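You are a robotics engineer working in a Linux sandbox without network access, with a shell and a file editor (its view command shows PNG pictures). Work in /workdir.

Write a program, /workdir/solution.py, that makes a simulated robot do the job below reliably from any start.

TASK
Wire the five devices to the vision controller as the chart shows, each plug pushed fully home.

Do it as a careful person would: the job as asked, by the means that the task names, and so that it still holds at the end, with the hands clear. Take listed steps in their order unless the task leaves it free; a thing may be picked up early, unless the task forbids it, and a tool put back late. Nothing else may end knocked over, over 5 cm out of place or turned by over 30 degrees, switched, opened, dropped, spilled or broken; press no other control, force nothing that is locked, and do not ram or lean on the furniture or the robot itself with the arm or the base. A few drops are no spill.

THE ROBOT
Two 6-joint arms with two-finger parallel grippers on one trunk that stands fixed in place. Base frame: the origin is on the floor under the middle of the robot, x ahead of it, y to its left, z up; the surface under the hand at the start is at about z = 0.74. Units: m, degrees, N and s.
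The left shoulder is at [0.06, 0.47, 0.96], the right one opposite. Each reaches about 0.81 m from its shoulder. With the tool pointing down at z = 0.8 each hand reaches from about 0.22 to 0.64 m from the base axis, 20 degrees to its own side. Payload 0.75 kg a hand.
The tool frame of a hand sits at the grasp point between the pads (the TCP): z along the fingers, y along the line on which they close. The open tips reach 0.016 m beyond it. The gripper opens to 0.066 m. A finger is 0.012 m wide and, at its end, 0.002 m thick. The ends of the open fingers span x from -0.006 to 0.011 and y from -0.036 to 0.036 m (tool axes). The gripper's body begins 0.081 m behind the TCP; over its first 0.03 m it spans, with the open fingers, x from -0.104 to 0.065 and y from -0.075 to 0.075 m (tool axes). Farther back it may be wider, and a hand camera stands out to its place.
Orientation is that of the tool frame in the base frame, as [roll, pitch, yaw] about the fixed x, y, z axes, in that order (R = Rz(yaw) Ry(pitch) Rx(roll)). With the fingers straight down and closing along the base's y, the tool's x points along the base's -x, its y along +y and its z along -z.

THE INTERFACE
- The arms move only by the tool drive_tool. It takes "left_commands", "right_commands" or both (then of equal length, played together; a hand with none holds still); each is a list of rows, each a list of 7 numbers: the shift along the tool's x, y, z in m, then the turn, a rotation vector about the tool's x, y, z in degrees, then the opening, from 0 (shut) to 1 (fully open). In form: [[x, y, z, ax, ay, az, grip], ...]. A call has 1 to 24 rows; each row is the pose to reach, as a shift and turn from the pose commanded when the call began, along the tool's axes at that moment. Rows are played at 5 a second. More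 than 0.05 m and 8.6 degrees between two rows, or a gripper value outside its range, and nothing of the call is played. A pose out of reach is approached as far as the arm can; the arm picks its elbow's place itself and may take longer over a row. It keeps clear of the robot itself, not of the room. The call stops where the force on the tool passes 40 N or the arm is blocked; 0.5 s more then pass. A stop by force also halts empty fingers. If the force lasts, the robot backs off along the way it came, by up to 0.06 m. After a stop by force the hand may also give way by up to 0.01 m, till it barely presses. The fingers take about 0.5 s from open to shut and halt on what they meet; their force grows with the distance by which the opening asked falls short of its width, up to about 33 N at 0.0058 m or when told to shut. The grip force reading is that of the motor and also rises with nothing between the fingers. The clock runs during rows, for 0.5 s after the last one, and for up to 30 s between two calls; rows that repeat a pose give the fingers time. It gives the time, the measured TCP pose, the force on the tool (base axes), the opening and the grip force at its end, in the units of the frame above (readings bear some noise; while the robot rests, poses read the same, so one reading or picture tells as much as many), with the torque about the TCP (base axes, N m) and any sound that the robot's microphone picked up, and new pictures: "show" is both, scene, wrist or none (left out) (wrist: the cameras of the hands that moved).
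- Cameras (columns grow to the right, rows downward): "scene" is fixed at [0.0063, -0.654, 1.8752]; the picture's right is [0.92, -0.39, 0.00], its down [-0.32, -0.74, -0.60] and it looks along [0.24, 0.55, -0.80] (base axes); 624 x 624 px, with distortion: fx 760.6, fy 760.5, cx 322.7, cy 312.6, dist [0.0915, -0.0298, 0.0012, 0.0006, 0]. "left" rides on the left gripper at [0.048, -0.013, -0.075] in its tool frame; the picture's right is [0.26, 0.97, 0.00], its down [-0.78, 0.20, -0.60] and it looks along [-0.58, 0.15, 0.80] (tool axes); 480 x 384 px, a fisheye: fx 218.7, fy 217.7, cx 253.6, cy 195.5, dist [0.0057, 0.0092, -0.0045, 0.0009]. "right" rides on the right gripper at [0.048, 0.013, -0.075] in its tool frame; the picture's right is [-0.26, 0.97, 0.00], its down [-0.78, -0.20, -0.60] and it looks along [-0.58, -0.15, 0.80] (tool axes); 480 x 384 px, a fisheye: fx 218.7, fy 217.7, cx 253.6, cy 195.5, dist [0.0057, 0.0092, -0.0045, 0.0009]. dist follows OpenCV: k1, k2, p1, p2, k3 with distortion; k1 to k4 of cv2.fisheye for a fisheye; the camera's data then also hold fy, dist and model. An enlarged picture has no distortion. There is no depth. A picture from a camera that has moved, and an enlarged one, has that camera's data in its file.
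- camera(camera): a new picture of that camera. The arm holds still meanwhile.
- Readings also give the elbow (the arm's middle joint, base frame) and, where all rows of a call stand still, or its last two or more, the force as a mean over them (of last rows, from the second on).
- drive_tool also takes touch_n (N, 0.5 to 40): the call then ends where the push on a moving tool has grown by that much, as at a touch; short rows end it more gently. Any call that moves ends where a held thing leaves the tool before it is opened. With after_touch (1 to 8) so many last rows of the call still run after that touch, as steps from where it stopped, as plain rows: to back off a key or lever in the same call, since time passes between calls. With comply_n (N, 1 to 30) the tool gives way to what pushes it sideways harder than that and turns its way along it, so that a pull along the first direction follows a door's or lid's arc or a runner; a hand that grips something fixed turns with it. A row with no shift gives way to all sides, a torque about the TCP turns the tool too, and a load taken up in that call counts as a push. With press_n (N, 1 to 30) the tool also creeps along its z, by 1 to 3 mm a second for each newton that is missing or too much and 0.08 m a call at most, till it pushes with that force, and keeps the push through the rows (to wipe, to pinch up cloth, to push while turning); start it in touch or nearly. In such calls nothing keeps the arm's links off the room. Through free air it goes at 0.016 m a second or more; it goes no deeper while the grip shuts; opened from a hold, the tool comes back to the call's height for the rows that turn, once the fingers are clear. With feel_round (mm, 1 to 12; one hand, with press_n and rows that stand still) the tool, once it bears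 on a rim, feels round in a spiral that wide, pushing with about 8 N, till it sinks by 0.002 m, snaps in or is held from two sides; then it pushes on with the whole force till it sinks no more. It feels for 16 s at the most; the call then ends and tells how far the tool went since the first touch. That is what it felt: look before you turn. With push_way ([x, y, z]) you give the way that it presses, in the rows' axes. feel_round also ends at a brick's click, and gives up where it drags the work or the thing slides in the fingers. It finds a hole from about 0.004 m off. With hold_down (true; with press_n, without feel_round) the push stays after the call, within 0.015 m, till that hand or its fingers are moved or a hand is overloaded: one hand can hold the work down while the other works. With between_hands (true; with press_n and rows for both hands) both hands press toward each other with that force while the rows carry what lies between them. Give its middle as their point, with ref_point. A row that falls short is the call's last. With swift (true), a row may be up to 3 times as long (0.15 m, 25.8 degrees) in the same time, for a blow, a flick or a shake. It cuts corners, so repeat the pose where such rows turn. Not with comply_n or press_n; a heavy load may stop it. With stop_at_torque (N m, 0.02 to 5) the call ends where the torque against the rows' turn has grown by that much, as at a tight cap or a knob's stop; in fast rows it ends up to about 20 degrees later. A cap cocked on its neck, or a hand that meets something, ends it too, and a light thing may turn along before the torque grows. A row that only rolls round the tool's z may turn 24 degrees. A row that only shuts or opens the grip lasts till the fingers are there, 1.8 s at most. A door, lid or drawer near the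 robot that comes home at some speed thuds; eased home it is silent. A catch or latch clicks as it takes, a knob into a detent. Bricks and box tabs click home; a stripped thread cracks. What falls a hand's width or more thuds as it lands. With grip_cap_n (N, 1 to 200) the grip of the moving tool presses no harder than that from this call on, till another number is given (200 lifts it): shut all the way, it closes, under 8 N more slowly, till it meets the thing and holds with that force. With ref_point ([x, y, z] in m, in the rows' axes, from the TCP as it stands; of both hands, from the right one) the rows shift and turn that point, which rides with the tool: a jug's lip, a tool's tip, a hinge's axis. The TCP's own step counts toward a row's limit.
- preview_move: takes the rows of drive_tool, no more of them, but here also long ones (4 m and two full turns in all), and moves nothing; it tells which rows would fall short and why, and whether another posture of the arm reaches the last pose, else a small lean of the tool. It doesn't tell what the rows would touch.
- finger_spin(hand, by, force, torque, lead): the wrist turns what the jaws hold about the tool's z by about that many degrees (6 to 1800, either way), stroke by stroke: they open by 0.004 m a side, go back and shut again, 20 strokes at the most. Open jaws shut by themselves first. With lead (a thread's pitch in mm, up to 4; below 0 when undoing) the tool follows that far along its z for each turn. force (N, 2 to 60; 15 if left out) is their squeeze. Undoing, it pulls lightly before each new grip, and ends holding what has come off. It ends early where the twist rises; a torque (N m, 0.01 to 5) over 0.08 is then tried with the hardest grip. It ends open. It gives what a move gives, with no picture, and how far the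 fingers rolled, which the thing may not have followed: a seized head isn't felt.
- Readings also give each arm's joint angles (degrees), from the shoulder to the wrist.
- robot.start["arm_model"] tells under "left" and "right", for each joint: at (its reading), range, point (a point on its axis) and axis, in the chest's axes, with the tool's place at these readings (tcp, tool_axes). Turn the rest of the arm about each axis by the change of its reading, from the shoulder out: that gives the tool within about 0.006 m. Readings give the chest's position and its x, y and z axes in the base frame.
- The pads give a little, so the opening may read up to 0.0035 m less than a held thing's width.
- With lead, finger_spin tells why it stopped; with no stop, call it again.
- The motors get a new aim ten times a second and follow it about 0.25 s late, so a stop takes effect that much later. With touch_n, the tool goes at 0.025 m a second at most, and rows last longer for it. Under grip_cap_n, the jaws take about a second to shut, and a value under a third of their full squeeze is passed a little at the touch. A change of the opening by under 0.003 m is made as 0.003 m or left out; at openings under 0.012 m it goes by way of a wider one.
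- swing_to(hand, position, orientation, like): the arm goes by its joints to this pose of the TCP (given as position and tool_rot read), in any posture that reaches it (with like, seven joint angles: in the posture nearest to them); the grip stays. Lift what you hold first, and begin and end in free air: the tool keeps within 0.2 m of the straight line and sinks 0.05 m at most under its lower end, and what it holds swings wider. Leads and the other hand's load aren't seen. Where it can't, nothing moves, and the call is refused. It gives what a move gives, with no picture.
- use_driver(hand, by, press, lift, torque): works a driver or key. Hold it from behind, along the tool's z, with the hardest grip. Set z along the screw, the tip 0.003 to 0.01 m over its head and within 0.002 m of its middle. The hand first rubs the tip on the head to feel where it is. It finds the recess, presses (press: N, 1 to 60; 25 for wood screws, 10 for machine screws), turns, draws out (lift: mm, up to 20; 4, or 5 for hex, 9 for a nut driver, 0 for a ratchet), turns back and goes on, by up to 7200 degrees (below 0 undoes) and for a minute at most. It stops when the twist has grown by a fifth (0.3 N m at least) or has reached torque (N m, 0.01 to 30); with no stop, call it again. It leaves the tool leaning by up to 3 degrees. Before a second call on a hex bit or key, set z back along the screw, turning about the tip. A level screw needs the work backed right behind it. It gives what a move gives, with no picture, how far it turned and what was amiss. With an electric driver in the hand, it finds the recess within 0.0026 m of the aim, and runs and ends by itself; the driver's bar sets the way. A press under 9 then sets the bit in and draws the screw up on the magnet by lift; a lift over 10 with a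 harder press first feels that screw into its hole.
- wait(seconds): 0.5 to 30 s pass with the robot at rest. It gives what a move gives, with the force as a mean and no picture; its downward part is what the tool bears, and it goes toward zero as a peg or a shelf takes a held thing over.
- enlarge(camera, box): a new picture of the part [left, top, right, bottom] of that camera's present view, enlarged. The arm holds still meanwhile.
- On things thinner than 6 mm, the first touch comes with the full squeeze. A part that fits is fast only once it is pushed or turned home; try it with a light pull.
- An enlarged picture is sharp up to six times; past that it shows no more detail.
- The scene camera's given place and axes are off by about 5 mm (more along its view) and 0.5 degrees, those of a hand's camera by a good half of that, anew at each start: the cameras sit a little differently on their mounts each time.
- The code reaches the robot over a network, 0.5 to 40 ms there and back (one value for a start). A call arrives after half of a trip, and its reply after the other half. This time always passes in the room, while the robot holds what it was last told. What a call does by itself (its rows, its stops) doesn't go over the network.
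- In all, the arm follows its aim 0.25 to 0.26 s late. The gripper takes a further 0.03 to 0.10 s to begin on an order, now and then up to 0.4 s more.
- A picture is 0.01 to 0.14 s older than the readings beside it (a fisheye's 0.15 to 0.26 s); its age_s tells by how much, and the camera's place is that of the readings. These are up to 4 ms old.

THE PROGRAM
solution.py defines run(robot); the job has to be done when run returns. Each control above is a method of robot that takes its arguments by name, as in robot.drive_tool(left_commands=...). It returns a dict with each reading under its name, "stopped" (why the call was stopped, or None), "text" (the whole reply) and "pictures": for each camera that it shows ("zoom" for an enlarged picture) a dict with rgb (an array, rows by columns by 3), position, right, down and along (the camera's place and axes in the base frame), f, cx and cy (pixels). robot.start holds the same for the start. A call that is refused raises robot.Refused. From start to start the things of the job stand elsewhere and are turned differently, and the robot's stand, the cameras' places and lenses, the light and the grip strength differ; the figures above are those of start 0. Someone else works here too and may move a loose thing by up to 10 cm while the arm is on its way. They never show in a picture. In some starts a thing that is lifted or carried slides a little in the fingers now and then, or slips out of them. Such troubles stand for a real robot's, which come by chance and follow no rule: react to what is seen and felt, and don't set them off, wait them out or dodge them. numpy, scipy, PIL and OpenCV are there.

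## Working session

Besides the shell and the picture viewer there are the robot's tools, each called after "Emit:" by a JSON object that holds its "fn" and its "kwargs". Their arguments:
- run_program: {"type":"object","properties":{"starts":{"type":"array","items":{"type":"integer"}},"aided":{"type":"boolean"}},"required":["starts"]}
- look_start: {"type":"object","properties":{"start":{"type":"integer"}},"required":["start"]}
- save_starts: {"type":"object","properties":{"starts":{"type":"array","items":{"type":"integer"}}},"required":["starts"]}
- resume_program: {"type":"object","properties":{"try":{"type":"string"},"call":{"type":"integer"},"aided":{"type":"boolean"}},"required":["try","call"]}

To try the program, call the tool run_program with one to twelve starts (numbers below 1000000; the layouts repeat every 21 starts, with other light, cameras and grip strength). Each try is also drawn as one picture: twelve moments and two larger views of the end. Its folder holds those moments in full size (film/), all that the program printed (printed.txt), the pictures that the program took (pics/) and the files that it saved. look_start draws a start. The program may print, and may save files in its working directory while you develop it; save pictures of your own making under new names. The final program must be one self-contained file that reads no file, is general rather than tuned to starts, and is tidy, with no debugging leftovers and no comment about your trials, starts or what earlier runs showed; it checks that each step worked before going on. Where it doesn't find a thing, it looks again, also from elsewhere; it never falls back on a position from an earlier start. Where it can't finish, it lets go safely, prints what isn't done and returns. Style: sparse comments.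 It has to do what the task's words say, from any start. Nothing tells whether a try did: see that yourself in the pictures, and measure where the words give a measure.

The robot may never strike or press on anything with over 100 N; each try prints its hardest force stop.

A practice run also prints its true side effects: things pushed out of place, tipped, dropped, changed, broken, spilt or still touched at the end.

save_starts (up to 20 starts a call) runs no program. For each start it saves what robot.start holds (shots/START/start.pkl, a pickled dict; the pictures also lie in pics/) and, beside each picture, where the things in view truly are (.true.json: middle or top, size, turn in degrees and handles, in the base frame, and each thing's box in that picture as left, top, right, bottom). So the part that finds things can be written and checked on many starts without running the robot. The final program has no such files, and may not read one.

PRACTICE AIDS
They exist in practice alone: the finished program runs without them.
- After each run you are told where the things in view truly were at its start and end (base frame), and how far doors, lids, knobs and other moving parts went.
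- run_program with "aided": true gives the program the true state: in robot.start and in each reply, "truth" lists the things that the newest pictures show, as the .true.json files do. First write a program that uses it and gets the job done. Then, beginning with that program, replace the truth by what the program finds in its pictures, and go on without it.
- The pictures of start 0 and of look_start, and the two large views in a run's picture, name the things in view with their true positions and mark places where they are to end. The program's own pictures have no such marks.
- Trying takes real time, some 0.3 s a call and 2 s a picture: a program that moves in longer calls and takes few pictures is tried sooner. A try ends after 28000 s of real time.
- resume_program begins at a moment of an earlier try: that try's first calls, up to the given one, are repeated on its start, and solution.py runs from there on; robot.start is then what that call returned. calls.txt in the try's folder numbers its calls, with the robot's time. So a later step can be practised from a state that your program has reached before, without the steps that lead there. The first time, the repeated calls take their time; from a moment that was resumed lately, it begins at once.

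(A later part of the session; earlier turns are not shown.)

```bash
cd /workdir && cat src/75_handover.py src/65_table.py
```

```text
# ---------------------------------------------------------------- passing a plug from hand to hand

class Handover(Bench):
    """A plug that its cord holds on its side can't be gripped by its sides on the table, but it can in the air."""

    def meeting_place(self, giver, held, taker, G):
        """The giver's grip, either way up, and the plug's pose at which the taker best comes at it with the grasp G."""
        start, options = giver.pose @ held, []
        holds = [H for H in (held, held @ turn(0, np.pi)) if H[2, 2] > -0.2]
        for H, yaw, tilt, roll in product(holds, range(-180, 180, 30), (-30, 0, 30), range(-75, 76, 15)):
            R = turn(2, yaw * DEG) @ turn(1, tilt * DEG) @ turn(0, roll * DEG)
            hands = (taker, G), (giver, inv(H))
            if (R @ G)[2, 2] > -0.3 or any((R @ T)[1, 2] * SIDE[arm.hand] > -0.2 for arm, T in hands):
                continue
            for X in product((0.33, 0.39), (-0.06, 0, 0.06), (0.85, 0.89)):
                P = frame(None, X) @ R
                cost = 3 * np.linalg.norm(X - start[:3, 3]) + (abs(yaw) + abs(tilt)) / 150 + (R @ G)[2, 2]
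                options.append((cost + sum(strain(arm.posture(P @ T)) for arm, T in hands), H, P))
        for _, H, P in sorted(options, key=lambda o: o[0])[:200]:
            poses = (taker, P @ G), (taker, P @ shift(z=0.1) @ G), (giver, P @ inv(H)), (giver, P @ inv(H) @ shift(z=-0.08))
            if all(self.reaches(arm, T, 0.03, 0.025) for arm, T in poses):
                return H, P
        return held, None

    def find_offered(self, taker, giver, kind, P, held, first):
        """The pose of the plug in the giver's fingers as the taker's camera shows it, or None."""
        pic = taker.look(place(P, kind.middle), 160 if first else 120)

        def fit(guess, slack):
            covers = [hull(pic, inv(taker.camera) @ guess @ inv(held), finger)[1] for finger in fingers(giver.width)[:2]]
            return fit_plug(taker, pic, kind, guess, spread(0.004, np.array([slack, 5, 5]) * DEG), (20, 12, 8, 5, 3, 3), covers)

        fits = [fit(P, 7)]
        if first and fits[0][1] < 0.8:
            fits += [fit(P @ shift(x, y), 7) for x, y in product(np.arange(-2, 3) * 0.006, repeat=2)]
        Q, share = max(fits, key=lambda f: f[1])
        if share < 0.8:
            Q, share = max([(Q, share)] + [fit(Q @ turn(0, a * DEG), 15) for a in (-25, 25)], key=lambda f: f[1])
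        show_plug(taker, pic, kind, Q)  #D
        log('offered', fits[0][1], share, inv(P) @ Q)  #D
        return Q if share > 0.45 else None

    def take_offered(self, taker, giver, kind, held, G):
        """Closes the taker's fingers on the plug; returns their grip on it, or None with them open."""
        P = giver.pose @ held
        for height in (0.05, 0.022):
            taker.move(P @ shift(z=height) @ G, step=0.015)
            P = self.find_offered(taker, giver, kind, P, held, height > 0.03)
            if P is None:
                return None
        before = giver.pose
        taker.move(P @ G, step=0.006, learn=0)
        P = giver.pose @ inv(before) @ P
        log('down', inv(P) @ taker.pose @ inv(G), taker.force)  #D
        if (inv(P) @ taker.pose @ inv(G))[2, 3] > 0.004:
            return None
        held = squared(inv(taker.pose) @ P)
        taker.grip(0, rows=3)
        log('grip', taker.width * 1000, taker.force, giver.force)  #D
        if -0.003 < taker.width - kind.width < 0.0015:
            return held
        taker.grip(kind.width + SPARE, rows=2)
        return None

    def hand_over(self, giver, held, taker, kind, pitch):
        """Returns the taker's grip on the plug, or None with the giver still holding it."""
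        grasps = [shift(-back) @ tool_axes(pitch) @ frame(None, -PAD) for back in (0.023, 0.026)]
        held, P = self.meeting_place(giver, held, taker, grasps[0])
        if P is None or not self.travel(giver, P @ inv(held), step=0.025) or giver.width < kind.height - 0.004:
            return None
        log('meet', lie(P), lie(held)[3:])  #D
        clear = giver.pose @ held @ shift(z=0.1) @ grasps[0]
        self.carry(taker, clear, kind.width + SPARE, 0.95, 0.048)
        for G in grasps:
            taken = self.take_offered(taker, giver, kind, held, G)
            if taken is not None:
                giver.grip(giver.width + 0.006, rows=2)
                giver.move(giver.pose @ shift(z=-0.08), step=0.015, hold=0, learn=0)
                return taken
        taker.move(clear, step=0.015, hold=0, learn=0)
        return None


# ---------------------------------------------------------------- leads on the table

CORD_RADIUS, CORD_STEP = 2.3 * MM, 5 * MM
CORD_Z = TABLE + CORD_RADIUS
EDGE = 0.17


class View:
    """A hand camera's picture, placed in the room."""

    def __init__(self, arm, pic, rig):
        fix = arm.outlook if arm.parked else np.eye(4)
        self.pic, self.camera, self.rig = pic, fix @ arm.camera, rig
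        self.eye, self.back = self.camera[:3, 3], inv(self.camera)
        rows, columns = pic.gray.shape
        ground = self.ground(np.stack(np.meshgrid(np.arange(0, columns, 4), np.arange(0, rows, 4)), -1))
        self.low, self.high = ground.min((0, 1))[:2], ground.max((0, 1))[:2]
        table = (place(inv(rig), ground)[..., 0] < -0.006) & (ground[..., 0] > EDGE)
        table = cv2.resize(table.astype(np.float32), (columns, rows))
        self.open = np.ones((rows, columns), np.float32)
        self.paint(self.open, fix @ arm.pose, fingers(arm.width), 1)
        self.colours = {colour: likeness(pic.rgb, colour, arm.wood).astype(np.float32) for colour in KINDS}
        pale_blue = likeness(pic.rgb, 'pale blue', arm.wood).astype(np.float32) * table
        self.colours['blue'] = np.maximum(self.colours['blue'], pale_blue)
        fringes = cv2.dilate(np.maximum(self.colours['blue'], self.colours['green']), np.ones((7, 7), np.uint8))
        self.colours['white'] *= table * (1 - fringes)

    def pixels(self, X):
        return self.pic.project(place(self.back, X))

    def ground(self, uv, z=TABLE):
        rays = self.pic.rays(uv) @ self.camera[:3, :3].T
        return self.eye + rays * ((z - self.eye[2]) / np.minimum(rays[..., 2:], -0.2))

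    def read(self, image, X):
        uv = self.pixels(X).astype(np.float32)
        return cv2.remap(image, uv[..., 0], uv[..., 1], cv2.INTER_LINEAR)

    def paint(self, image, T, solids, margin):
        for solid in solids:
            if place(self.back @ T, solid)[:, 2].min() > 0.01:
                outline = np.int32(hull(self.pic, self.back @ T, solid)[1])
                cv2.fillConvexPoly(image, outline, 0)
                cv2.polylines(image, [outline], True, 0, 2 * margin + 1)

    def clutter(self, end):
        """How much each pixel looks like a lead, leaving out this plug and its own cord."""
        kind, colours = end.kind, dict(self.colours)
        own, white = colours[kind.colour].copy(), colours['white'].copy()
        per_mm = self.pic.f[0] * MM / np.linalg.norm(end.plug[:3, 3] - self.eye)
        margin = int(1 + 1.5 * per_mm)
        colours['white'], colours[kind.colour] = white, own
        self.paint(own, end.plug, [kind.body, kind.sleeve, kind.stub, kind.pin], margin)
        self.paint(white, end.plug, [kind.pin], margin)
        for F in end.cord:
            self.paint(own, F, [CORD.body], margin)
        size = 1 + int(1.5 * per_mm)
        return cv2.morphologyEx(np.max(list(colours.values()), 0), cv2.MORPH_OPEN, np.ones((size, size), np.uint8))

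    def plugs(self, kind, seats, low=(EDGE, -0.7), high=(0.62, 0.7)):
        """The plugs of this kind that lie on the table: (score, pose), best first."""
        low, high = np.maximum(low, self.low), np.minimum(high, self.high)
        if (high - low).min() < 0.02:
            return []
        z, found, image = TABLE + kind.height / 2, [], self.colours[kind.colour].copy()
        for S in seats:
            self.paint(image, S, [kind.body, kind.sleeve], 3)
        grid = table_grid(low, high, MM, z)
        colour = self.read(image, grid) * (place(inv(self.rig), grid)[..., 0] < 0.005)
        depth = cv2.distanceTransform((colour > 0.5).astype(np.uint8), cv2.DIST_L2, 5) * MM
        for _ in range(5):
            j, i = np.unravel_index(depth.argmax(), depth.shape)
            if depth[j, i] < 4.6 * MM:
                break
            cv2.circle(depth, (int(i), int(j)), 19, 0, -1)
            near = table_grid(grid[j, i] - 0.056, grid[j, i] + 0.0565, MM, z)
            lies = best_lie(self.read(image, near), near, kind, self.eye)
            top = max(score for score, _ in lies)
            lies = [(score + self.tail(kind, P), P) for score, P in lies if score > top - 0.15]
            score, P = max(lies, key=lambda lie: lie[0])
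            if score > 0.5:
                found.append((score, P))
        return distinct(found, kind)

    def tail(self, kind, P):
        """A small bonus for a cord that leaves the plug's rear."""
        fan = table_grid((-0.026, -0.008), (-0.011, 0.0085), 0.002, -0.002) - [kind.length, 0, 0]
        return 0.15 * (self.read(self.colours[kind.colour], place(P, fan)).max(0).mean() - 1)


def look_up(views, images, X, unseen=0.0):
    """Values at these points from the first of the views that shows each."""
    values = np.full(X.shape[:-1], unseen, np.float32)
    for view, image in list(zip(views, images))[::-1]:
        values = np.where(view.read(view.open, X) > 0.9, view.read(image, X), values)
    return values


def distinct(found, kind):
    found = sorted(found, key=lambda f: -f[0])
    return [f for i, f in enumerate(found) if all(apart(f[1], g[1], kind) > 0.014 for g in found[:i])]


def trace(views, colour, start, angle, length=0.9, beneath=0.0):
    """Frames along a cord from a point and a heading on, for so far beneath other leads; their x points back."""
    turns, ahead = np.arange(-36, 37, 4) * DEG, np.arange(3, 38, 2) * MM
    own, others = [view.colours[colour] for view in views], [np.max(list(view.colours.values()), 0) for view in views]
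    points, shown = [np.r_[start[:2], CORD_Z]], 1
    for _ in range(int(length / CORD_STEP)):
        ways = np.c_[np.cos(angle + turns), np.sin(angle + turns), 0 * turns]
        X = points[-1] + ways[:, None] * ahead[:, None]
        seen = look_up(views, own, X)
        score = np.maximum(seen[:, :10].mean(1), 0.6 * seen[:, 9:].mean(1) - 0.5 * turns ** 2)
        hidden = score.max() < 0.25 and (len(points) - shown) * CORD_STEP < beneath
        if hidden:
            score = 0.4 * look_up(views, others, X)[:, :10].mean(1) + score
        score = np.convolve(score, [0.25, 0.5, 0.25], 'same') - 0.25 * turns ** 2
        if score.max() < 0.22:
            break
        weights = np.maximum(score - score.max() + 0.08, 0) * (np.abs(turns - turns[score.argmax()]) < 17 * DEG)
        angle += weights @ turns / weights.sum()
        points.append(points[-1] + CORD_STEP * np.array([np.cos(angle), np.sin(angle), 0]))
        shown = shown if hidden else len(points)
    ways = [points[max(i - 2, 0)] - points[min(i + 2, shown - 1)] for i in range(shown)]
    return [frame(None, p) @ turn(2, np.arctan2(w[1], w[0])) for p, w in zip(points[1:], ways[1:])]


class End:
    """A loose end of a lead: its plug, or where its cord goes out of sight, and the cord from there on."""

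    def __init__(self, kind, views, plug, cord=None):
        self.kind, self.views, self.plug, self.seen = kind, views, plug, cord is None
        if self.seen:
            cord = trace(views, kind.colour, place(plug, [-kind.length - 0.004, 0, 0]), heading(plug) + np.pi, 0.3, 0.1)
        self.cord, self.hangs = cord, not self.seen and plug[0, 3] < EDGE + 0.05
        self.images = [view.clutter(self) for view in views]
        self.roll, self.close_up = 0.0 if kind.round else roll_of(plug), self

    def clutter(self, X, unseen=0.0):
        return look_up(self.views, self.images, X, unseen).mean()

    def share(self, F, span, half, z):
        """The clutter at height z in a strip along the x of the level frame F."""
        return self.clutter(place(F, table_grid((span[0], -half), (span[1], half + 1e-4), half / 8, z - F[2, 3])))

    def shows_at(self, S):
        """Whether the plug that seems to lie on the table may as well be in this socket."""
        view, middle = self.views[0], self.kind.middle
        X = view.ground(view.pixels(place(S, middle)), self.plug[2, 3])
        return self.seen and np.linalg.norm(X - place(self.plug, middle)) < 0.025

    def behind(self, length):
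        """The point of the cord that far behind the plug."""
        last = self.cord[:int(length / CORD_STEP)][-1] if self.cord else self.plug
        return place(last, [min(0, len(self.cord) * CORD_STEP - length), 0, 0])

    def endangers(self, other, X):
        """From 0 to 1, how likely taking this plug to X is to push the other one over the table's edge."""
        if not (self.seen and other.seen and other.plug[0, 3] < self.plug[0, 3]):
            return 0.0
        return ramp(other.plug[0, 3], 0.255, 0.23) * ramp((X[1] - self.plug[1, 3]) * np.sign(other.plug[1, 0]), 0.0, 0.08)

    def offside(self, other, X):
        """How far the other end lies to the right of this one's cord, were its plug at X."""
        bend = (self.behind(0.22) + other.behind(0.22)) / 2
        return np.cross(other.plug[:3, 3] - bend, unit(X - bend))[2]
```

```bash
cd /workdir && cat src/30_plugs.py src/40_space.py src/60_cell.py
```

```text
# ---------------------------------------------------------------- plugs in pictures
# Plug frame: origin at the middle of the body's front, x along the nose, y across its width.

class Kind:
    def __init__(self, colour, device, width, height, length, nose, boot, round_body=False):
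        self.colour, self.device, self.round = colour, device, round_body
        self.width, self.height, self.length = width * MM, height * MM, length * MM
        self.nose, self.boot = np.array(nose) * MM, np.array(boot) * MM
        self.tip, self.reach = self.nose[0], abs(DEVICES[device] - PORTS[device]) + 0.37
        self.middle = np.array([-self.length / 2, 0, 0])
        self.build()

    def build(self):
        L, r = self.length, self.width / 2
        if self.round:
            self.body = rings((0, r - 0.6 * MM), (-0.6 * MM, r), (-L + 0.9 * MM, r), (-L, r - 0.9 * MM))
            n, s = self.nose[0], self.nose[1] / 2
            self.pin = rings((0, s), (n - 2 * MM, s), (n, s - 1.0 * MM))
        else:
            self.body = rounded_box(np.array([L, self.width, self.height]) / 2, 1.3 * MM) + self.middle
            n, half = self.nose[0], self.nose[1:] / 2
            self.pin = np.array([[x, a * (half[0] - c), b * (half[1] - c)] for x, c in ((0, 0), (n - 2 * MM, 0), (n, 1.2 * MM))
                                 for a in (-1, 1) for b in (-1, 1)])
        end, r = -L - self.boot[0], self.boot[1] / 2
        self.sleeve = rings((-L, r), (end + 1.2 * MM, r), (end, r - 1.2 * MM))
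        self.stub = rings((end, 2.3 * MM), (end - 12 * MM, 2.3 * MM))


def rings(*sections):
    a = np.arange(32) * np.pi / 16
    return np.concatenate([np.c_[np.full(32, x), r * np.cos(a), r * np.sin(a)] for x, r in sections])


def rounded_box(half, radius):
    signs = np.array([[a, b, c] for a in (-1, 1) for b in (-1, 1) for c in (-1, 1)])
    ways = unit(np.array([[a, b, c] for a in range(3) for b in range(3) for c in range(3) if max(a, b, c) == 2], float))
    return (signs[:, None] * (half - radius + radius * ways)).reshape(-1, 3)


KINDS = {k.colour: k for k in (
    Kind('green', 'CAMERA', 15, 14, 28, (13, 11.7, 8), (8, 7.5)),
    Kind('red', 'LIGHT', 13, 13, 30, (10, 5.5, 5.5), (8, 7.5), True),
    Kind('yellow', 'TRIGGER', 13, 13, 30, (14, 3.5, 3.5), (8, 7.5), True),
    Kind('white', 'READER', 18, 12, 28, (9, 12, 4.5), (8, 7.5)),
    Kind('blue', 'MONITOR', 21, 12, 28, (9, 14, 4.5), (8, 7.5)),
)}


class BOOT:
    """The sleeve behind a plug's body, which stands clear of the table."""
    width, height, round = 7.5 * MM, 12 * MM, True


class CORD:
    """A short piece of a lead's cord."""
    width = height = 4.6 * MM
    round = True
    body = rings((-0.004, width / 2), (0.004, width / 2))[::4]


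def ramp(x, low, high):
    return np.clip((x - low) / (high - low), 0, 1)


def likeness(rgb, colour, wood):
    """How much each pixel looks like that colour, 0 to 1; wood is the table's colour in the same camera."""
    r, g, b = np.moveaxis(rgb.astype(np.float32), -1, 0)
    top = np.maximum(r, np.maximum(g, b))
    scale = top + 0.5 * wood[1]
    if colour == 'dark':
        return ramp(top / wood[0], 0.5, 0.3)
    if colour == 'white':
        warmth = (wood[0] - wood[2]) / (wood[0] + 0.5 * wood[1])
        return (ramp((r - b) / scale, 0.72 * warmth, 0.45 * warmth) * ramp((top - np.minimum(r, g)) / scale, 0.2, 0.14)
                * ramp(top / wood[1], 0.35, 0.55))
    if colour == 'red':
        return ramp((r - g - np.maximum(g - b, 0)) / scale, 0.1, 0.24)
    if colour == 'yellow':
        return ramp((g - b - np.abs(r - g)) / scale, 0.1, 0.22)
    if colour == 'green':
        return ramp((g - np.maximum(r, b)) / scale, 0.02, 0.12)
    if colour == 'pale blue':
        return (ramp((b * 0.7 * wood[0] / wood[2] - r) / scale, 0.05, 0.16) * ramp((b - g) / scale, -0.03, 0.01)
                * ramp(top / wood[1], 0.35, 0.5))
    return ramp((b - r) / scale, 0.22, 0.34) * ramp((b - g) / scale, 0.03, 0.1)


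def hull(pic, T, solid):
    X = place(T, solid)
    order = cv2.convexHull((X[:, :2] / np.maximum(X[:, 2:], 1e-3) * 1000).astype(np.float32), returnPoints=False)[:, 0]
    return solid[order], pic.project(X[order])


def covered(uv, polygon, margin):
    edge = np.roll(polygon, -1, 0) - polygon
    normal = unit(np.c_[edge[:, 1], -edge[:, 0]])
    return ((uv[:, None] - polygon) * normal).sum(-1).max(1) < margin


def silhouette(pic, T, solids, covers=(), spacing=6.0):
    """Points along the outline of convex solids, with their pixels and outward normals."""
    hulls = [hull(pic, T, s) for s in solids]
    points = []
    for i, (X, uv) in enumerate(hulls):
        edge = np.roll(uv, -1, 0) - uv
        along = np.r_[0, np.cumsum(np.linalg.norm(edge, axis=1) + 1e-9)]
        at = np.linspace(0, along[-1], int(np.clip(along[-1] / spacing, 12, 300)), endpoint=False)
        k = np.searchsorted(along, at, 'right') - 1
        P = X[k] + ((at - along[k]) / np.diff(along)[k])[:, None] * (np.roll(X, -1, 0) - X)[k]
        pixel = pic.project(place(T, P))
        keep = pic.inside(pixel, 4)
        for polygon in [h[1] for j, h in enumerate(hulls) if j != i] + list(covers):
            keep &= ~covered(pixel, polygon, 2.0)
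        points.append(np.c_[P, pixel, unit(np.c_[edge[k, 1], -edge[k, 0]]), np.full(len(k), i)][keep])
    points = np.concatenate(points)
    return points[:, :3], points[:, 3:5], points[:, 5:7], points[:, 7].astype(int)


def find_edges(pic, uv, normal, reach, like):
    """How far out along each normal the colour ends, and how clearly."""
    n, side = int(reach) + 5, np.c_[-normal[:, 1], normal[:, 0]]
    line = uv[:, None] + np.arange(-n, n + 1)[:, None] * normal[:, None]
    rgb = 0
    for s in (-1, 0, 1):
        at = (line + s * side[:, None]).astype(np.float32)
        rgb = rgb + cv2.remap(pic.rgb, at[..., 0], at[..., 1], cv2.INTER_LINEAR, borderMode=cv2.BORDER_REPLICATE) / np.float32(3)
    total = np.cumsum(like(rgb), 1)
    k = np.arange(5, 2 * n - 4)
    step = (total[:, k - 1] - total[:, k - 5] - total[:, k + 4] + total[:, k]) / 4
    rows = np.arange(len(uv))
    best = (step - 0.2 * np.abs(k - n) / n).argmax(1)
    slope = np.linalg.norm(np.gradient(rgb, axis=1), axis=-1)
    near = k[best][:, None] + np.arange(-2, 3)
    peak = near[rows, slope[rows[:, None], near].argmax(1)]
    a, b, c = (slope[rows, peak + i] for i in (-1, 0, 1))
    return peak - n + np.clip(0.5 * (a - c) / np.minimum(a - 2 * b + c, -1e-6), -1, 1), step[rows, best]


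def fit_outline(pic, guess, prior, outline, like, reaches):
    """Pose in the camera at which outline(T) lies on the picture's edges, its information and its share of hits."""
    d, info, share = np.zeros(6), np.zeros((6, 6)), 0.0
    for reach in reaches:
        X, uv, normal, _ = outline(guess @ twist(d))
        if len(X) < 8:
            return guess, np.zeros((6, 6)), 0.0
        offset, clear = find_edges(pic, uv, normal, reach, like)
        target, sigma = uv + offset[:, None] * normal, max(1.0, reach / 4)

        def error(d):
            return ((pic.project(place(guess @ twist(d), X)) - target) * normal).sum(1)

        for scale in (3 * sigma, 1.5 * sigma, sigma):
            e = error(d)
            J = np.stack([error(d + k * 1e-6) - e for k in np.eye(6)], 1) / 1e-6
            w = ramp(clear, 0.15, 0.5) / (1 + (e / (2 * scale)) ** 2) ** 2 / (2.5 * sigma) ** 2
            info = J.T @ (J * w[:, None])
            d = d - np.linalg.solve(info + prior, J.T @ (w * e) + prior @ d)
        share = np.mean(ramp(np.abs(error(d)), 3.5, 0.3) * (clear > 0.3))
    return guess @ twist(d), info, share


def plug_outline(pic, kind, covers=()):
    return lambda T: silhouette(pic, T, [kind.body, kind.sleeve], [hull(pic, T, kind.stub)[1], *covers])


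def table_grid(low, high, step, z):
    X, Y = np.meshgrid(np.arange(low[0], high[0], step), np.arange(low[1], high[1], step))
    return np.stack([X, Y, np.full_like(X, z)], -1)


def best_lie(like, grid, kind, eye, step=MM):
    """Scores of the plug's shape on a map of its colour, at the best place for each heading."""
    middle = grid[grid.shape[0] // 2, grid.shape[1] // 2]
    slant = (middle - eye)[:2] / (eye - middle)[2]
    n, lies = int(0.044 / step), []
    for yaw in np.arange(36) * 10 * DEG:
        def paint(*solids):
            image = np.zeros((2 * n + 1, 2 * n + 1), np.uint8)
            for solid in solids:
                P = place(turn(2, yaw), solid - kind.middle)
                cv2.fillConvexPoly(image, cv2.convexHull(np.int32(((P[:, :2] + P[:, 2:] * slant) / step + n) * 16)), 1, shift=4)
            return image
        body, whole = paint(kind.body), paint(kind.body, kind.sleeve, kind.stub)
        tail = whole - body
        free = paint(kind.pin) if kind.colour == 'white' else 0 * body
        rim = cv2.dilate(paint(kind.body, kind.sleeve, kind.pin), np.ones((7, 7), np.uint8)) & ~cv2.dilate(whole | free, np.ones((3, 3), np.uint8)) & 1
        shape = 0.7 * body / body.sum() + 0.3 * tail / max(tail.sum(), 1) - 0.8 * rim / rim.sum()
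        score = cv2.matchTemplate(like, shape.astype(np.float32), cv2.TM_CCORR)
        j, i = np.unravel_index(score.argmax(), score.shape)
        lies.append((float(score[j, i]), frame(None, grid[j + n, i + n]) @ turn(2, yaw) @ frame(None, -kind.middle)))
    return lies


def apart(A, B, kind):
    return np.linalg.norm(place(A, kind.middle)[:2] - place(B, kind.middle)[:2])


# ---------------------------------------------------------------- the hand's shape and the room it has

def fingers(width):
    one = np.array([[7.7, 0, 16.2], [7.7, 2, 16.2], [-2.1, 0, 15.8], [-2.1, 2, 15.8], [17.7, 4.4, -30], [17.7, 19.7, -30],
                    [-18.2, 4.4, -30], [-18.2, 18, -30]]) * MM + [0, width / 2 + 0.1 * MM, 0]
    return [one, one * [1, -1, 1]]


PAD = np.array([0.003, 0, 0.012])


def box_skin(low, high, step=12):
    axes = [np.linspace(a, b, int((b - a) / step) + 2) for a, b in zip(low, high)]
    X = np.stack(np.meshgrid(*axes), -1).reshape(-1, 3)
    return X[((X == low) | (X == high)).sum(1) >= 2] * MM


HOUSING = np.concatenate([box_skin(*b) for b in (
    ((-40, -75, -100), (27, 75, -75)), ((-122, -22, -137), (-68, 22, -93)), ((37, -25, -93), (60, 25, -70)),
    ((-45, -30, -135), (20, 30, -100)), ((-35, -35, -235), (35, 35, -135)))])
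FINGER = np.concatenate([box_skin((-31, 4, -75), (26, 30, -46))] +
                        [fingers(0)[0][:4] * (1 - t) + fingers(0)[0][4:] * t for t in np.linspace(0, 1.3, 7)])
# boxes in the rig frame, mm
RIG_BOXES = np.array([
    ((0, -132, -45), (108, 132, 43)), ((0, -223, -45), (54, -167, 32)), ((0, -381, -45), (59, -279, 31)),
    ((47, -418, 24), (88, -242, 83)), ((59, -418, 83), (88, -242, 112)), ((66, -418, 112), (88, -242, 137)),
    ((0, 350, -45), (49, 400, 31)), ((8, 358, 31), (41, 392, 68)), ((0, 242, -45), (73, 318, 44)),
    ((0, 166, -45), (44, 210, 31)), ((12, 164, 31), (29, 212, 74)), ((-4, -440, -45), (117, 430, -37)),
    ((127, -342, -45), (391, 342, 293))]) * MM
PLATFORM = np.array([((-1, -1, 0.768), (0.175, 1, 0.833))])


def hand_points(width):
    one = FINGER + [0, width / 2, 0]
    return np.concatenate([HOUSING, one, one * [1, -1, 1]])


def box_distance(X, boxes):
    d = np.maximum(boxes[:, 0] - X[:, None], X[:, None] - boxes[:, 1])
    return (np.linalg.norm(np.maximum(d, 0), axis=-1) + np.minimum(d.max(-1), 0)).min()


def ease(q):
    """How far a posture is from the joints' limits and from the stretched elbow and wrist, in radians."""
    if q is None:
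        return -1.0
    low, high = np.array([-170, -95, 32, -160, 8, -170]) * DEG, np.array([170, 69, 172, 160, 124, 170]) * DEG
    return np.minimum(q - low, high - q).min()


# ---------------------------------------------------------------- the work cell

class Cell:
    """Both arms, the rig's place and the calibration that ties them together."""

    def __init__(self, robot):
        self.robot, self.heard = robot, ''
        self.arms = {h: Arm(self, h) for h in HANDS}
        self.views, self.seated = [], {}
        self.rig = shift(0.52, 0, SOCKET_Z)

    def call(self, name, **arguments):
        reply = getattr(self.robot, name)(**arguments)
        self.heard += str(reply.get('heard') or '')
        if reply.get('heard'): log('HEARD', reply['heard'])  #D
        if 'left_position' in reply:
            for arm in self.arms.values():
                arm.note(reply)
        return reply

    def remember(self, arm, camera, info):
        slack = np.linalg.inv(spread(0.8 * MM, 0.2 * DEG))
        weight = np.linalg.inv(np.linalg.inv(info + spread(1, 10)) * 0.15 + slack)
        self.views.append((arm, arm.q.copy(), camera, inv(arm.mount), np.linalg.cholesky(weight).T))

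    def calibrate(self):
        """Fits the rig's place and both arms' joint offsets to all views of the lettering."""
        def rig_at(x):
            return shift(x[0], x[1], SOCKET_Z) @ turn(2, x[2])

        def errors(x):
            rig = rig_at(x)
            return np.array([L @ untwist(inv(rig @ camera) @ arm.model(q, x[3 + 6 * HANDS.index(arm.hand):][:6]) @ inv(back))
                             for arm, q, camera, back, L in self.views])

        usual = np.r_[0.52, np.zeros(14)]
        prior = 1 / np.r_[0.05, 0.1, 3 * DEG, np.tile([1.2, 0.8, 0.8, 3, 3, 3], 2) * DEG] ** 2
        x = np.r_[self.rig[:2, 3], heading(self.rig), *(self.arms[h].offsets for h in HANDS)]
        for i in range(4):
            e = errors(x)
            w = np.repeat(1 / (1 + (e ** 2).sum(1) / 30) if i > 1 else np.ones(len(e)), 6)
            if i in (0, 1):
                J = np.stack([(errors(x + k * 1e-6) - e).ravel() for k in np.eye(15)], 1) / 1e-6
            x -= np.linalg.solve(J.T @ (J * w[:, None]) + np.diag(prior), J.T @ (w * e.ravel()) + prior * (x - usual))
        self.rig = rig_at(x)
        for i, h in enumerate(HANDS):
            self.arms[h].offsets, self.arms[h].fix = x[3 + 6 * i:][:6], np.eye(4)
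        return np.linalg.norm(errors(x), axis=1)

    def room(self, T, width):
        """The hand's least distance from the rig and the plugs in it."""
        plugs = [((-0.038, y - 0.009, -0.006), (0, y + 0.009, 0.006)) for y in self.seated]
        return box_distance(place(inv(self.rig) @ T, hand_points(width)), np.array([*RIG_BOXES, *plugs]))

    def socket(self, y):
        return self.rig @ shift(0, y)

    def reaches(self, arm, T, width, clear=0.004):
        """Whether the hand can stand at T; the robot keeps its own guess of the hand off the platform too."""
        q = arm.posture(T)
        if ease(q) <= 0:
            return False
        X = hand_points(width)
        return (place(T, X)[:, 2].min() > TABLE - 0.004 and place(T, HOUSING)[:, 2].min() > TABLE + 0.01
                and self.room(T, width) > clear
                and box_distance(place(T, X), PLATFORM) > 0.005 + clear
                and box_distance(place(forward(arm.hand, q), X), PLATFORM) > 0.009 + clear)

    def partner(self, arm):
        return next(other for other in self.arms.values() if other is not arm)

    def travel(self, arm, T, opening=None, height=0.83, step=0.04):
        """Takes the tool to T over whatever stands between, with the other arm out of the way."""
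        self.park(self.partner(arm))
        return self.carry(arm, T, opening, height, step)

    def carry(self, arm, T, opening, height, step):
        def raised(q, z):
            q = q.copy()
            for _ in range(3):
                tool = arm.model(q)
                q[1] -= max(0, z - tool[2, 3]) / np.linalg.norm((tool[:3, 3] - shoulder(arm.hand))[:2])
            return q

        goal, width = arm.posture(T), max(arm.opening, arm.width, opening or 0)
        if goal is None:
            return False
        for z in height + np.array([0, 0.02, 0.04, 0.07, 0.1, 0.14, 0.18]):
            corners = [raised(arm.q, z), raised(goal, z), goal]
            way = [arm.model(q) for q in sweep(arm.hand, *corners[:2], 0.025)]
            if all(A[2, 3] > height - 0.015 and self.room(A, width) > 0.012
                   and box_distance(place(A, hand_points(width)), PLATFORM) > 0.02 for A in way):
                break
        if arm.adrift:
            arm.follow(corners[:1], hold=0, step=step)
            arm.anchor()
        corners = [q for q, before in zip(corners, [arm.q] + corners) if np.abs(q - before).max() > 0.3 * DEG]
        return arm.follow(corners or [goal], step=step, opening=opening)

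    def park(self, arm):
        """Raises the hand out of the other's way, to where its camera overlooks its half of the table."""
        if not arm.parked:
            s = SIDE[arm.hand]
            arm.fix = np.eye(4)
            T = shift(0.335, 0.22 * s, 1.17) @ tool_axes(0, -15 * DEG * s)
            if not self.carry(arm, T, None, 0.86, 0.048):
                self.carry(arm, T, None, 0.9, 0.048)
            arm.grip(0)
            arm.parked = True

    def find_outlook(self, arm):
        """Corrects the parked camera's pose by the controller's lettering."""
        self.park(arm)
        y = -0.05 * SIDE[arm.hand]
        pics = [arm.look(place(self.rig, [0, v, 0.005]), 80) for v in (0, y)]
        guess = inv(self.rig) @ arm.camera
        start, _, good = search_face(pics[0], guess)
        found = np.concatenate([good, match_face(pics[1:], start, 0.003)]) if len(good) >= 8 else []
        if len(found):
            camera, _, good = solve_face(guess, found, spread(0.002, 1.5 * DEG))
            arm.outlook = self.rig @ camera @ inv(guess) @ inv(self.rig)
            log('outlook', arm.hand, len(found), len(good), inv(guess) @ camera)  #D
        for pic in pics: show('outlook', pic)  #D

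    def sight(self, arm, y, wide=False):
        """Looks at the lettering round y on the rig and adds the view to the calibration."""
        pics = [arm.look(place(self.rig, [0, y, 0.005]), 200)]
        guess = inv(self.rig) @ arm.camera
        camera, info, good = fit_face(pics, guess, spread(0.02, 0.1), (0.008, 0.003, 0.0012))
        if wide or len(good) < 8:
            camera, info, good = max((camera, info, good), search_face(pics[0], guess), key=lambda f: len(f[2]))
            camera, info, good = fit_face(pics, camera, spread(0.02, 0.1), (0.002, 0.0012))
        log('sight', arm.hand, y, len(good), inv(guess) @ camera)  #D
        if len(good) < (16 if wide else 7):
            return False
        self.remember(arm, camera, info)
        self.calibrate()
        return True

    def set_up(self):
        """Finds each camera's place on its hand, the rig's place and the arms' offsets."""
        for arm in self.arms.values():
            arm.find_mount(arm.lens)
            for x, y in ((0.36, 0.36), (0.3, 0.45), (0.4, 0.25)):
                self.carry(arm, shift(x, y * SIDE[arm.hand], 0.98) @ tool_axes(-15 * DEG), 0.066, 0.95, 0.048)
                if arm.find_mount(arm.look(arm.pose[:3, 3], 200)) > 0.75:
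                    break
        if not all(self.survey_rig(arm) for arm in self.arms.values()):
            return False
        for arm in self.arms.values():
            self.find_outlook(arm)
        return True

    def survey_rig(self, arm):
        s = SIDE[arm.hand]
        for x, y, z in ((0.38, 0.06, 0.9), (0.4, -0.02, 0.89), (0.38, 0.12, 0.89), (0.42, 0.04, 0.87)):
            self.travel(arm, shift(x, y * s, z) @ tool_axes(55 * DEG, -15 * DEG * s), step=0.048)
            if self.sight(arm, np.clip(-self.rig[1, 3], -0.06, 0.06), wide=True):
                break
        else:
            return False
        for y, aside, pitch, yaw in ((0.066, 0.0, 30, 0), (0.11, -0.05, 25, 35), (0.19, 0.08, 20, -40), (0.3, 0.0, 20, 0)):
            T = self.rig @ shift(-0.08, (y + aside) * s, 0.06) @ tool_axes(pitch * DEG, yaw * DEG * s)
            if self.reaches(arm, T, 0.066) and self.travel(arm, T):
                self.sight(arm, min((v for _, v in LABELS), key=lambda v: abs(v - y * s)))
        log('rig', lie(self.rig), [a.offsets / DEG for a in self.arms.values()], self.calibrate())  #D
        return True
```

```bash
cd /workdir && cat src/50_arm.py src/10_geometry.py; cat dev/hook.py
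```

```text
# ---------------------------------------------------------------- the arms

STIFFNESS = np.array([60.0, 265, 280, 75, 190, 30])


def jacobian(hand, q, point):
    """How a point of the tool moves with each joint."""
    return np.array([place(forward(hand, q + k * 1e-6), point) - place(forward(hand, q), point) for k in np.eye(6)]).T / 1e-6


def trail(hand, q, way):
    """How far the joints rest behind their command after going that way: sag, and friction that grows with the load."""
    elbow, wrist, tool = links(hand, q)
    outward = turn(2, q[0])[:3, 0]
    moment = np.cross(place(tool, [0, 0, -0.106]) - wrist[:3, 3], [0, 0, -1])
    at_elbow = moment @ elbow[:3, 1] + 1.22 * (wrist - elbow)[:3, 3] @ outward
    at_shoulder = at_elbow + 1.85 * (elbow[:3, 3] - shoulder(hand)) @ outward
    load = np.array([0, at_shoulder, at_elbow, moment @ wrist[:3, 2], moment @ wrist[:3, 1], 0])
    friction = np.array([0.106, 0.122, 0.305, 0.092, 0.145, 0.16]) + np.abs(load) * [0, 0.97, 0.19, 0, 0, 0]
    return (way * friction - load * [0, 1.55, 1.3, 5.0, 2.9, 0]) * DEG


def sweep(hand, q0, q1, step):
    """Postures from q0 to q1, no farther apart than a row may be."""
    n = int(np.abs(q1 - q0).max() / (7 * DEG)) + 1
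    while True:
        path = [q0 + (q1 - q0) * i / n for i in range(n + 1)]
        poses = [forward(hand, q) for q in path]
        d = np.array([untwist(inv(A) @ B) for A, B in zip(poses, poses[1:])])
        over = max(np.linalg.norm(d[:, :3], axis=1).max() / step, np.linalg.norm(d[:, 3:], axis=1).max() / (7 * DEG))
        if over <= 1:
            return path[1:]
        n = int(n * over) + 1


class Arm:
    """One arm. Poses are those of the true tool; the readings differ from them by calibrated joint offsets."""

    def __init__(self, cell, hand):
        self.cell, self.hand = cell, hand
        self.offsets, self.bias, self.fix, self.outlook = np.zeros(6), np.zeros(6), np.eye(4), np.eye(4)
        start = cell.robot.start
        self.note(start)
        self.command, self.opening, self.adrift, self.parked = self.read, self.width, True, False
        self.lens = Picture(start['pictures'][hand])
        self.mount = self.rated_mount = inv(self.read) @ self.lens.pose
        self.wood = np.array([200.0, 165, 125])

    def note(self, reply):
        h = self.hand
        self.width, self.force = reply[h + '_width'], np.array(reply[h + '_contact_force'])
        self.q = np.radians(np.delete(reply[h + '_joint angles'], 2)) * np.where([1, 0, 0, 1, 0, 1], -SIDE[h], 1)
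        self.reading(frame(Rotation.from_euler('xyz', reply[h + '_tool_rot'], degrees=True).as_matrix(), reply[h + '_position']))

    def reading(self, T):
        self.read, q = T, joints(self.hand, T)
        if q is not None and np.abs(q - self.q).max() < 5 * DEG:
            self.q = q

    def model(self, q, offsets=None):
        return forward(self.hand, q + (self.offsets if offsets is None else offsets))

    @property
    def pose(self):
        return self.fix @ self.model(self.q)

    @property
    def camera(self):
        return self.pose @ self.mount

    def posture(self, T):
        """The readings at which the true tool is at T."""
        q = joints(self.hand, inv(self.fix) @ T)
        return None if q is None else q - self.offsets

    def play(self, poses, opening=None, **options):
        self.opening = self.opening if opening is None else opening
        self.parked, grip = False, float(np.clip(self.opening / 0.066, 0, 1))
        for i in range(0, len(poses), 24):
            steps = [untwist(inv(self.command) @ T) * np.repeat([1, 1 / DEG], 3) for T in poses[i:i + 24]]
            reply = self.cell.call('drive_tool', **{self.hand + '_commands': [[*map(float, s), grip] for s in steps]}, **options)
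            self.command = poses[i:i + 24][-1]
            if reply['stopped'] or any('out of reach' in key for key in reply):
                log('STOP', self.hand, reply['stopped'], [(k, v) for k, v in reply.items() if 'out of reach' in k])  #D
                self.drift()
                return False
        return True

    def drift(self):
        """After a stop the command is only known to be one at which the arm rests where it is."""
        self.command, self.adrift = forward(self.hand, self.q + trail(self.hand, self.q, 0)), True

    def follow(self, postures, hold=1, step=0.03, torque=0.0, way=None, learn=0.6, **options):
        """Goes through the postures, commanded ahead by what the joints trail and by what a load bends them."""
        start = joints(self.hand, self.command)
        corners, last = [self.q if start is None else start], self.q
        self.bias = self.bias * min(1, np.exp(0.2 - np.abs(postures[-1] - last).max() / (15 * DEG)))
        for q in postures:
            going = np.clip((q - last) / (0.03 * DEG), -1, 1) if way is None else way
            corners.append(q + self.bias + trail(self.hand, q, going) + torque / STIFFNESS)
            last = q
        path = [q for a, b in zip(corners, corners[1:]) for q in sweep(self.hand, a, b, step)]
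        done = self.play([forward(self.hand, q) for q in path + path[-1:] * hold], **options)
        if done and np.linalg.norm((self.read - forward(self.hand, last))[:3, 3]) < 8 * MM:
            self.bias = np.clip(self.bias + learn * (last - self.q), -DEG, DEG)
        return done

    def run_up(self, start, T):
        """Comes to T from about start with every joint running one way, so that friction acts alike each time."""
        first, goal = self.posture(start), self.posture(T)
        if first is None or goal is None:
            return None
        way = np.where(goal < first, -1, 1)
        first = goal - way * np.maximum(np.abs(goal - first), 0.5 * DEG)
        self.follow([first, first, goal], step=0.006, learn=0.9)
        return way

    def move(self, *poses, **options):
        postures = [self.posture(T) for T in poses]
        return all(q is not None for q in postures) and self.follow(postures, **options)

    def grip(self, opening, rows=1):
        return self.play([self.command] * rows, opening)

    def anchor(self):
        """Sets the command outright, since a stop leaves it unknown."""
        q = joints(self.hand, self.command)
        if self.adrift and q is not None:
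            angles = Rotation.from_matrix(self.command[:3, :3]).as_euler('xyz', degrees=True)
            like = np.insert(np.degrees(q) * np.where([1, 0, 0, 1, 0, 1], -SIDE[self.hand], 1), 2, 0)
            try:
                self.cell.call('swing_to', hand=self.hand, position=self.command[:3, 3].tolist(),
                               orientation=angles.tolist(), like=like.tolist())
                self.adrift = False
            except self.cell.robot.Refused:
                log('REFUSED swing')  #D
                pass

    def look(self, at=None, size=120):
        """The whole fisheye picture, or an enlarged one round a point of the room."""
        if at is None:
            pic = Picture(self.cell.call('camera', camera=self.hand)['pictures'][self.hand])
        else:
            middle, size = self.lens.project(place(inv(self.camera), at)), np.array(size)
            corner = np.clip(middle - size / 2, 0, np.array(self.lens.gray.shape[::-1]) - size).astype(int)
            box = [int(v) for v in (*corner, *(corner + size))]
            pic = Picture(self.cell.call('enlarge', camera=self.hand, box=box)['pictures']['zoom'])
        self.reading(pic.pose @ inv(self.rated_mount))
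        return pic

    def finger_covers(self, pic):
        return [hull(pic, inv(self.mount), finger)[1] for finger in fingers(self.width)]

    def find_mount(self, pic):
        """Where the camera sits on the hand, from the fingertips' outline against the table."""
        def outline(T):
            X, uv, normal, part = silhouette(pic, T, fingers(self.width), spacing=4 if pic.fisheye else 8)
            keep = X[:, 2] > -0.022
            return X[keep], uv[keep], normal[keep], part[keep]

        self.wood = wood_colour(pic, self.wood)
        best = 0, None
        for guess in (self.mount, self.rated_mount):
            T, _, share = fit_outline(pic, inv(guess), spread(0.004, 0.3 * DEG), outline, lambda v: likeness(v, 'dark', self.wood),
                                      (12, 8, 5, 3, 3) if pic.fisheye else (24, 16, 8, 4, 3))
            best = max(best, (share, inv(T)), key=lambda b: b[0])
        if best[0] > 0.5:
            self.mount = best[1]
        log('mount', self.hand, best[0], inv(self.rated_mount) @ self.mount, self.wood)  #D
        return best[0]


def wood_colour(pic, default):
    r, g, b = pic.rgb[::4, ::4].reshape(-1, 3).T.astype(float)
    wood = (r > 90) & (r > 1.05 * g) & (r < 1.45 * g) & (g > 1.05 * b) & (g < 1.7 * b)
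    return np.median([r[wood], g[wood], b[wood]], axis=1) if wood.mean() > 0.08 else default
from itertools import product

import cv2
import numpy as np
from scipy.spatial.transform import Rotation

MM = 0.001
DEG = np.pi / 180
HANDS = ('left', 'right')
SIDE = {'left': 1.0, 'right': -1.0}
TABLE = 0.74


# ---------------------------------------------------------------- geometry

def frame(R=None, p=(0, 0, 0)):
    T = np.eye(4)
    if R is not None:
        T[:3, :3] = R
    T[:3, 3] = p
    return T


def shift(x=0.0, y=0.0, z=0.0):
    return frame(None, (x, y, z))


def turn(axis, angle):
    c, s = np.cos(angle), np.sin(angle)
    i, j = (axis + 1) % 3, (axis + 2) % 3
    T = np.eye(4)
    T[i, i], T[i, j], T[j, i], T[j, j] = c, -s, s, c
    return T


def inv(T):
    return frame(T[:3, :3].T, -T[:3, :3].T @ T[:3, 3])


def place(T, X):
    return np.asarray(X, float) @ T[:3, :3].T + T[:3, 3]


def twist(d):
    return frame(cv2.Rodrigues(np.array(d[3:6], float))[0], d[:3])


def untwist(T):
    return np.r_[T[:3, 3], Rotation.from_matrix(T[:3, :3]).as_rotvec()]


def unit(v):
    return v / (np.linalg.norm(v, axis=-1, keepdims=True) + 1e-12)


def wrap(a):
    return (a + np.pi) % (2 * np.pi) - np.pi


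def heading(T):
    return np.arctan2(T[1, 0], T[0, 0])


def roll_of(T):
    """The roll of a thing that is the same either way up."""
    return wrap(2 * np.arctan2(T[2, 1], T[2, 2])) / 2


def spread(length, angle):
    """Information on a pose that is known to within these lengths and angles."""
    return np.diag(1 / np.r_[np.broadcast_to(length, 3), np.broadcast_to(angle, 3)] ** 2)


def adjoint(T):
    R = T[:3, :3]
    return np.block([[R, np.cross(T[:3, 3], R.T).T], [np.zeros((3, 3)), R]])


def level(P):
    return frame(None, P[:3, 3]) @ turn(2, heading(P))


def tool_axes(pitch, yaw=0.0, lean=0.0):
    """Fingers down, tipped by pitch toward the heading yaw and rolled by lean about it."""
    return turn(2, yaw) @ turn(0, lean) @ turn(1, np.pi - pitch)


# ---------------------------------------------------------------- kinematics

UPPER, BEND, FORE, REACH = np.hypot(0.3, 0.05955), np.arctan2(0.05955, 0.3), 0.3, 0.19975


def shoulder(hand):
    return np.array([0.06, 0.47 * SIDE[hand], 0.96])


def links(hand, q):
    """Frames at the elbow, the wrist and the tool."""
    elbow = frame(None, shoulder(hand)) @ turn(2, q[0]) @ turn(1, q[1] + BEND) @ shift(z=UPPER)
    wrist = elbow @ turn(1, q[2] - BEND) @ shift(z=FORE) @ turn(2, q[3])
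    return elbow, wrist, wrist @ turn(1, q[4]) @ turn(2, q[5]) @ shift(z=REACH)


def forward(hand, q):
    return links(hand, q)[2]


def joints(hand, T):
    w = T[:3, 3] - REACH * T[:3, 2] - shoulder(hand)
    d = np.linalg.norm(w)
    if not 0.1 < d < UPPER + FORE - 1e-4:
        return None
    waist, slope = np.arctan2(w[1], w[0]), np.arctan2(np.hypot(w[0], w[1]), w[2])
    upper = slope - np.arccos((UPPER ** 2 + d * d - FORE ** 2) / (2 * UPPER * d)) - BEND
    fore = slope + np.arccos((FORE ** 2 + d * d - UPPER ** 2) / (2 * FORE * d))
    M = (turn(2, waist) @ turn(1, fore)).T @ T
    return np.array([waist, upper, fore - upper, np.arctan2(M[1, 2], M[0, 2]),
                     np.arccos(np.clip(M[2, 2], -1, 1)), np.arctan2(M[2, 1], -M[2, 0])])


# ---------------------------------------------------------------- pictures

class Picture:
    def __init__(self, data):
        self.rgb = np.ascontiguousarray(data['rgb'])
        self.gray = self.rgb.astype(np.float32).mean(2)
        self.f = np.array([data['f'], data.get('fy', data['f'])])
        self.c = np.array([data['cx'], data['cy']])
        self.fisheye = data.get('model') == 'fisheye'
        self.k = data.get('dist')
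        u, _, v = np.linalg.svd(np.array([data['right'], data['down'], data['along']]).T)
        self.pose = frame(u @ v, data['position'])

    def stretch(self, t):
        k, t2 = self.k, t * t
        return 1 + t2 * (k[0] + t2 * (k[1] + t2 * (k[2] + t2 * k[3])))

    def project(self, X):
        if not self.fisheye:
            return X[..., :2] / np.maximum(X[..., 2:], 1e-4) * self.f + self.c
        r = np.hypot(X[..., :1], X[..., 1:2]) + 1e-12
        t = np.arctan2(r, X[..., 2:])
        return X[..., :2] * (t * self.stretch(t) / r) * self.f + self.c

    def rays(self, uv):
        v = (np.asarray(uv, float) - self.c) / self.f
        if not self.fisheye:
            return unit(np.concatenate([v, np.ones_like(v[..., :1])], -1))
        t = r = np.hypot(v[..., :1], v[..., 1:]) + 1e-12
        for _ in range(6):
            t = r / self.stretch(t)
        return np.concatenate([v / r * np.sin(t), np.cos(t)], -1)

    def inside(self, uv, margin=2):
        return ((uv > margin) & (uv < np.array(self.gray.shape[::-1]) - 1 - margin)).all(-1)

    def sample(self, X, image=None):
        uv = self.project(X).astype(np.float32)
        return cv2.remap(self.gray if image is None else image, uv[..., 0], uv[..., 1], cv2.INTER_LINEAR)


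# ---- development hooks
import sys,os,pickle,time
sys.path.insert(0,'/workdir/dev')
from rec import Rec
np.set_printoptions(precision=2,suppress=True,linewidth=200)
U=np.repeat([1000,1/DEG],3)
REC=[None]
def ncall(): return REC[0].n if REC[0] else 0
def fmt(v):
    if isinstance(v,np.ndarray) and v.shape==(4,4): v=untwist(v)*U
    if isinstance(v,np.ndarray): return '['+' '.join('%.1f'%x for x in v.ravel())+']'
    return '%.3g'%v if isinstance(v,(float,np.floating)) else str(v)
def log(*a):
    if REC[0] is None: print(*map(fmt,a)); return
    with open('log.txt','a') as f: print('%d'%ncall(),*map(fmt,a),file=f)
def lie(P):
    return np.r_[P[:3,3]*1000,Rotation.from_matrix(P[:3,:3]).as_euler('xyz',degrees=True)]
def show_table(job,views,ends):
    grid=table_grid((0.15,-0.5),(0.56,0.5),MM,CORD_Z); im=np.zeros(grid.shape,np.uint8)
    for v in views[::-1]:
        ok=(v.read(v.open,grid)>0.9)&((grid[...,1]*v.eye[1]>0)|(im.sum(-1)==0)); im[ok]=v.read(v.pic.rgb,grid)[ok]
    px=lambda X:np.int32((np.asarray(X)[...,:2]-[0.15,-0.5])*1000)
    for e in ends:
        for F in e.cord[::2]: cv2.circle(im,tuple(map(int,px(F[:3,3]))),1,(0,0,0),-1)
        if e.seen: cv2.polylines(im,[cv2.convexHull(px(place(e.plug,S))) for S in (e.kind.body,e.kind.pin)],True,(255,0,255),1)
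        else: cv2.circle(im,tuple(map(int,px(e.plug[:3,3]))),8,(255,0,255),1)
    im=np.ascontiguousarray(im.transpose(1,0,2)[::-1,::-1,::-1])
    cv2.imwrite('t%04d.jpg'%ncall() if REC[0] else '/workdir/view/t.jpg',im,[1,90])
def keep(tag,arm,pic,kind,P):
    if REC[0] is None: return
    with open('k%04d_%s_%s.pkl'%(ncall(),tag,kind.colour),'wb') as f: Pk(f).dump((pic,arm.camera,arm.wood,arm.finger_covers(pic),P))
def show(tag,pic,*items,mask=None):
    if REC[0] is None: return
    im=pic.rgb.copy()
    if mask is not None: im[(mask>0.5)&(np.indices(mask.shape).sum(0)%4==0)]=(255,0,255)
    for k,(T,solids) in enumerate(items):
        for S in solids:
            cv2.polylines(im,[np.int32(hull(pic,T,S)[1]*16)],True,[(255,0,255),(0,255,255),(255,255,0)][k%3],1,cv2.LINE_AA,4)
    cv2.imwrite('d%04d_%s.jpg'%(ncall(),tag),im[::-1,::-1,::-1],[1,92])
def show_plug(arm,pic,kind,P):
    show(kind.colour,pic,(inv(arm.camera)@P,[kind.body,kind.sleeve,kind.pin]),(inv(arm.mount),fingers(arm.width)))
class Pk(pickle.Pickler):
    def persistent_id(s,o):
        if isinstance(o,Rec): return 'robot'
        if isinstance(o,Kind): return o.colour
        if o is CORD: return 'cord'
        if o is BOOT: return 'boot'
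    def reducer_override(s,o):
        if type(o).__name__ in globals() and globals()[type(o).__name__] is type(o) and not isinstance(o,(Rec,Kind)) and hasattr(o,'__dict__') and type(o).__module__==__name__:
            d=o.__dict__
            if isinstance(o,Picture): d={**d,'gray':None}
            return mk,(type(o).__name__,),d
        return NotImplemented
import hookhelp
mk=hookhelp.mk; hookhelp.G=globals()
def checkpoint(obj,tag=''):
    if REC[0] is None: return
    with open('ck%04d.pkl'%ncall(),'wb') as f: Pk(f).dump(obj)
    log('CHECKPOINT',tag)
def restore(robot,path):
    class Up(pickle.Unpickler):
        def persistent_load(s,k): return robot if k=='robot' else CORD if k=='cord' else BOOT if k=='boot' else KINDS[k]
    hookhelp.made.clear(); o=Up(open(path,'rb')).load()
    for p in hookhelp.made:
        if isinstance(p,Picture): p.gray=p.rgb.astype(np.float32).mean(2)
    if robot is not None: robot.n=int(path[-8:-4])
    return o
def record(robot):
    REC[0]=Rec(robot); return REC[0]
```

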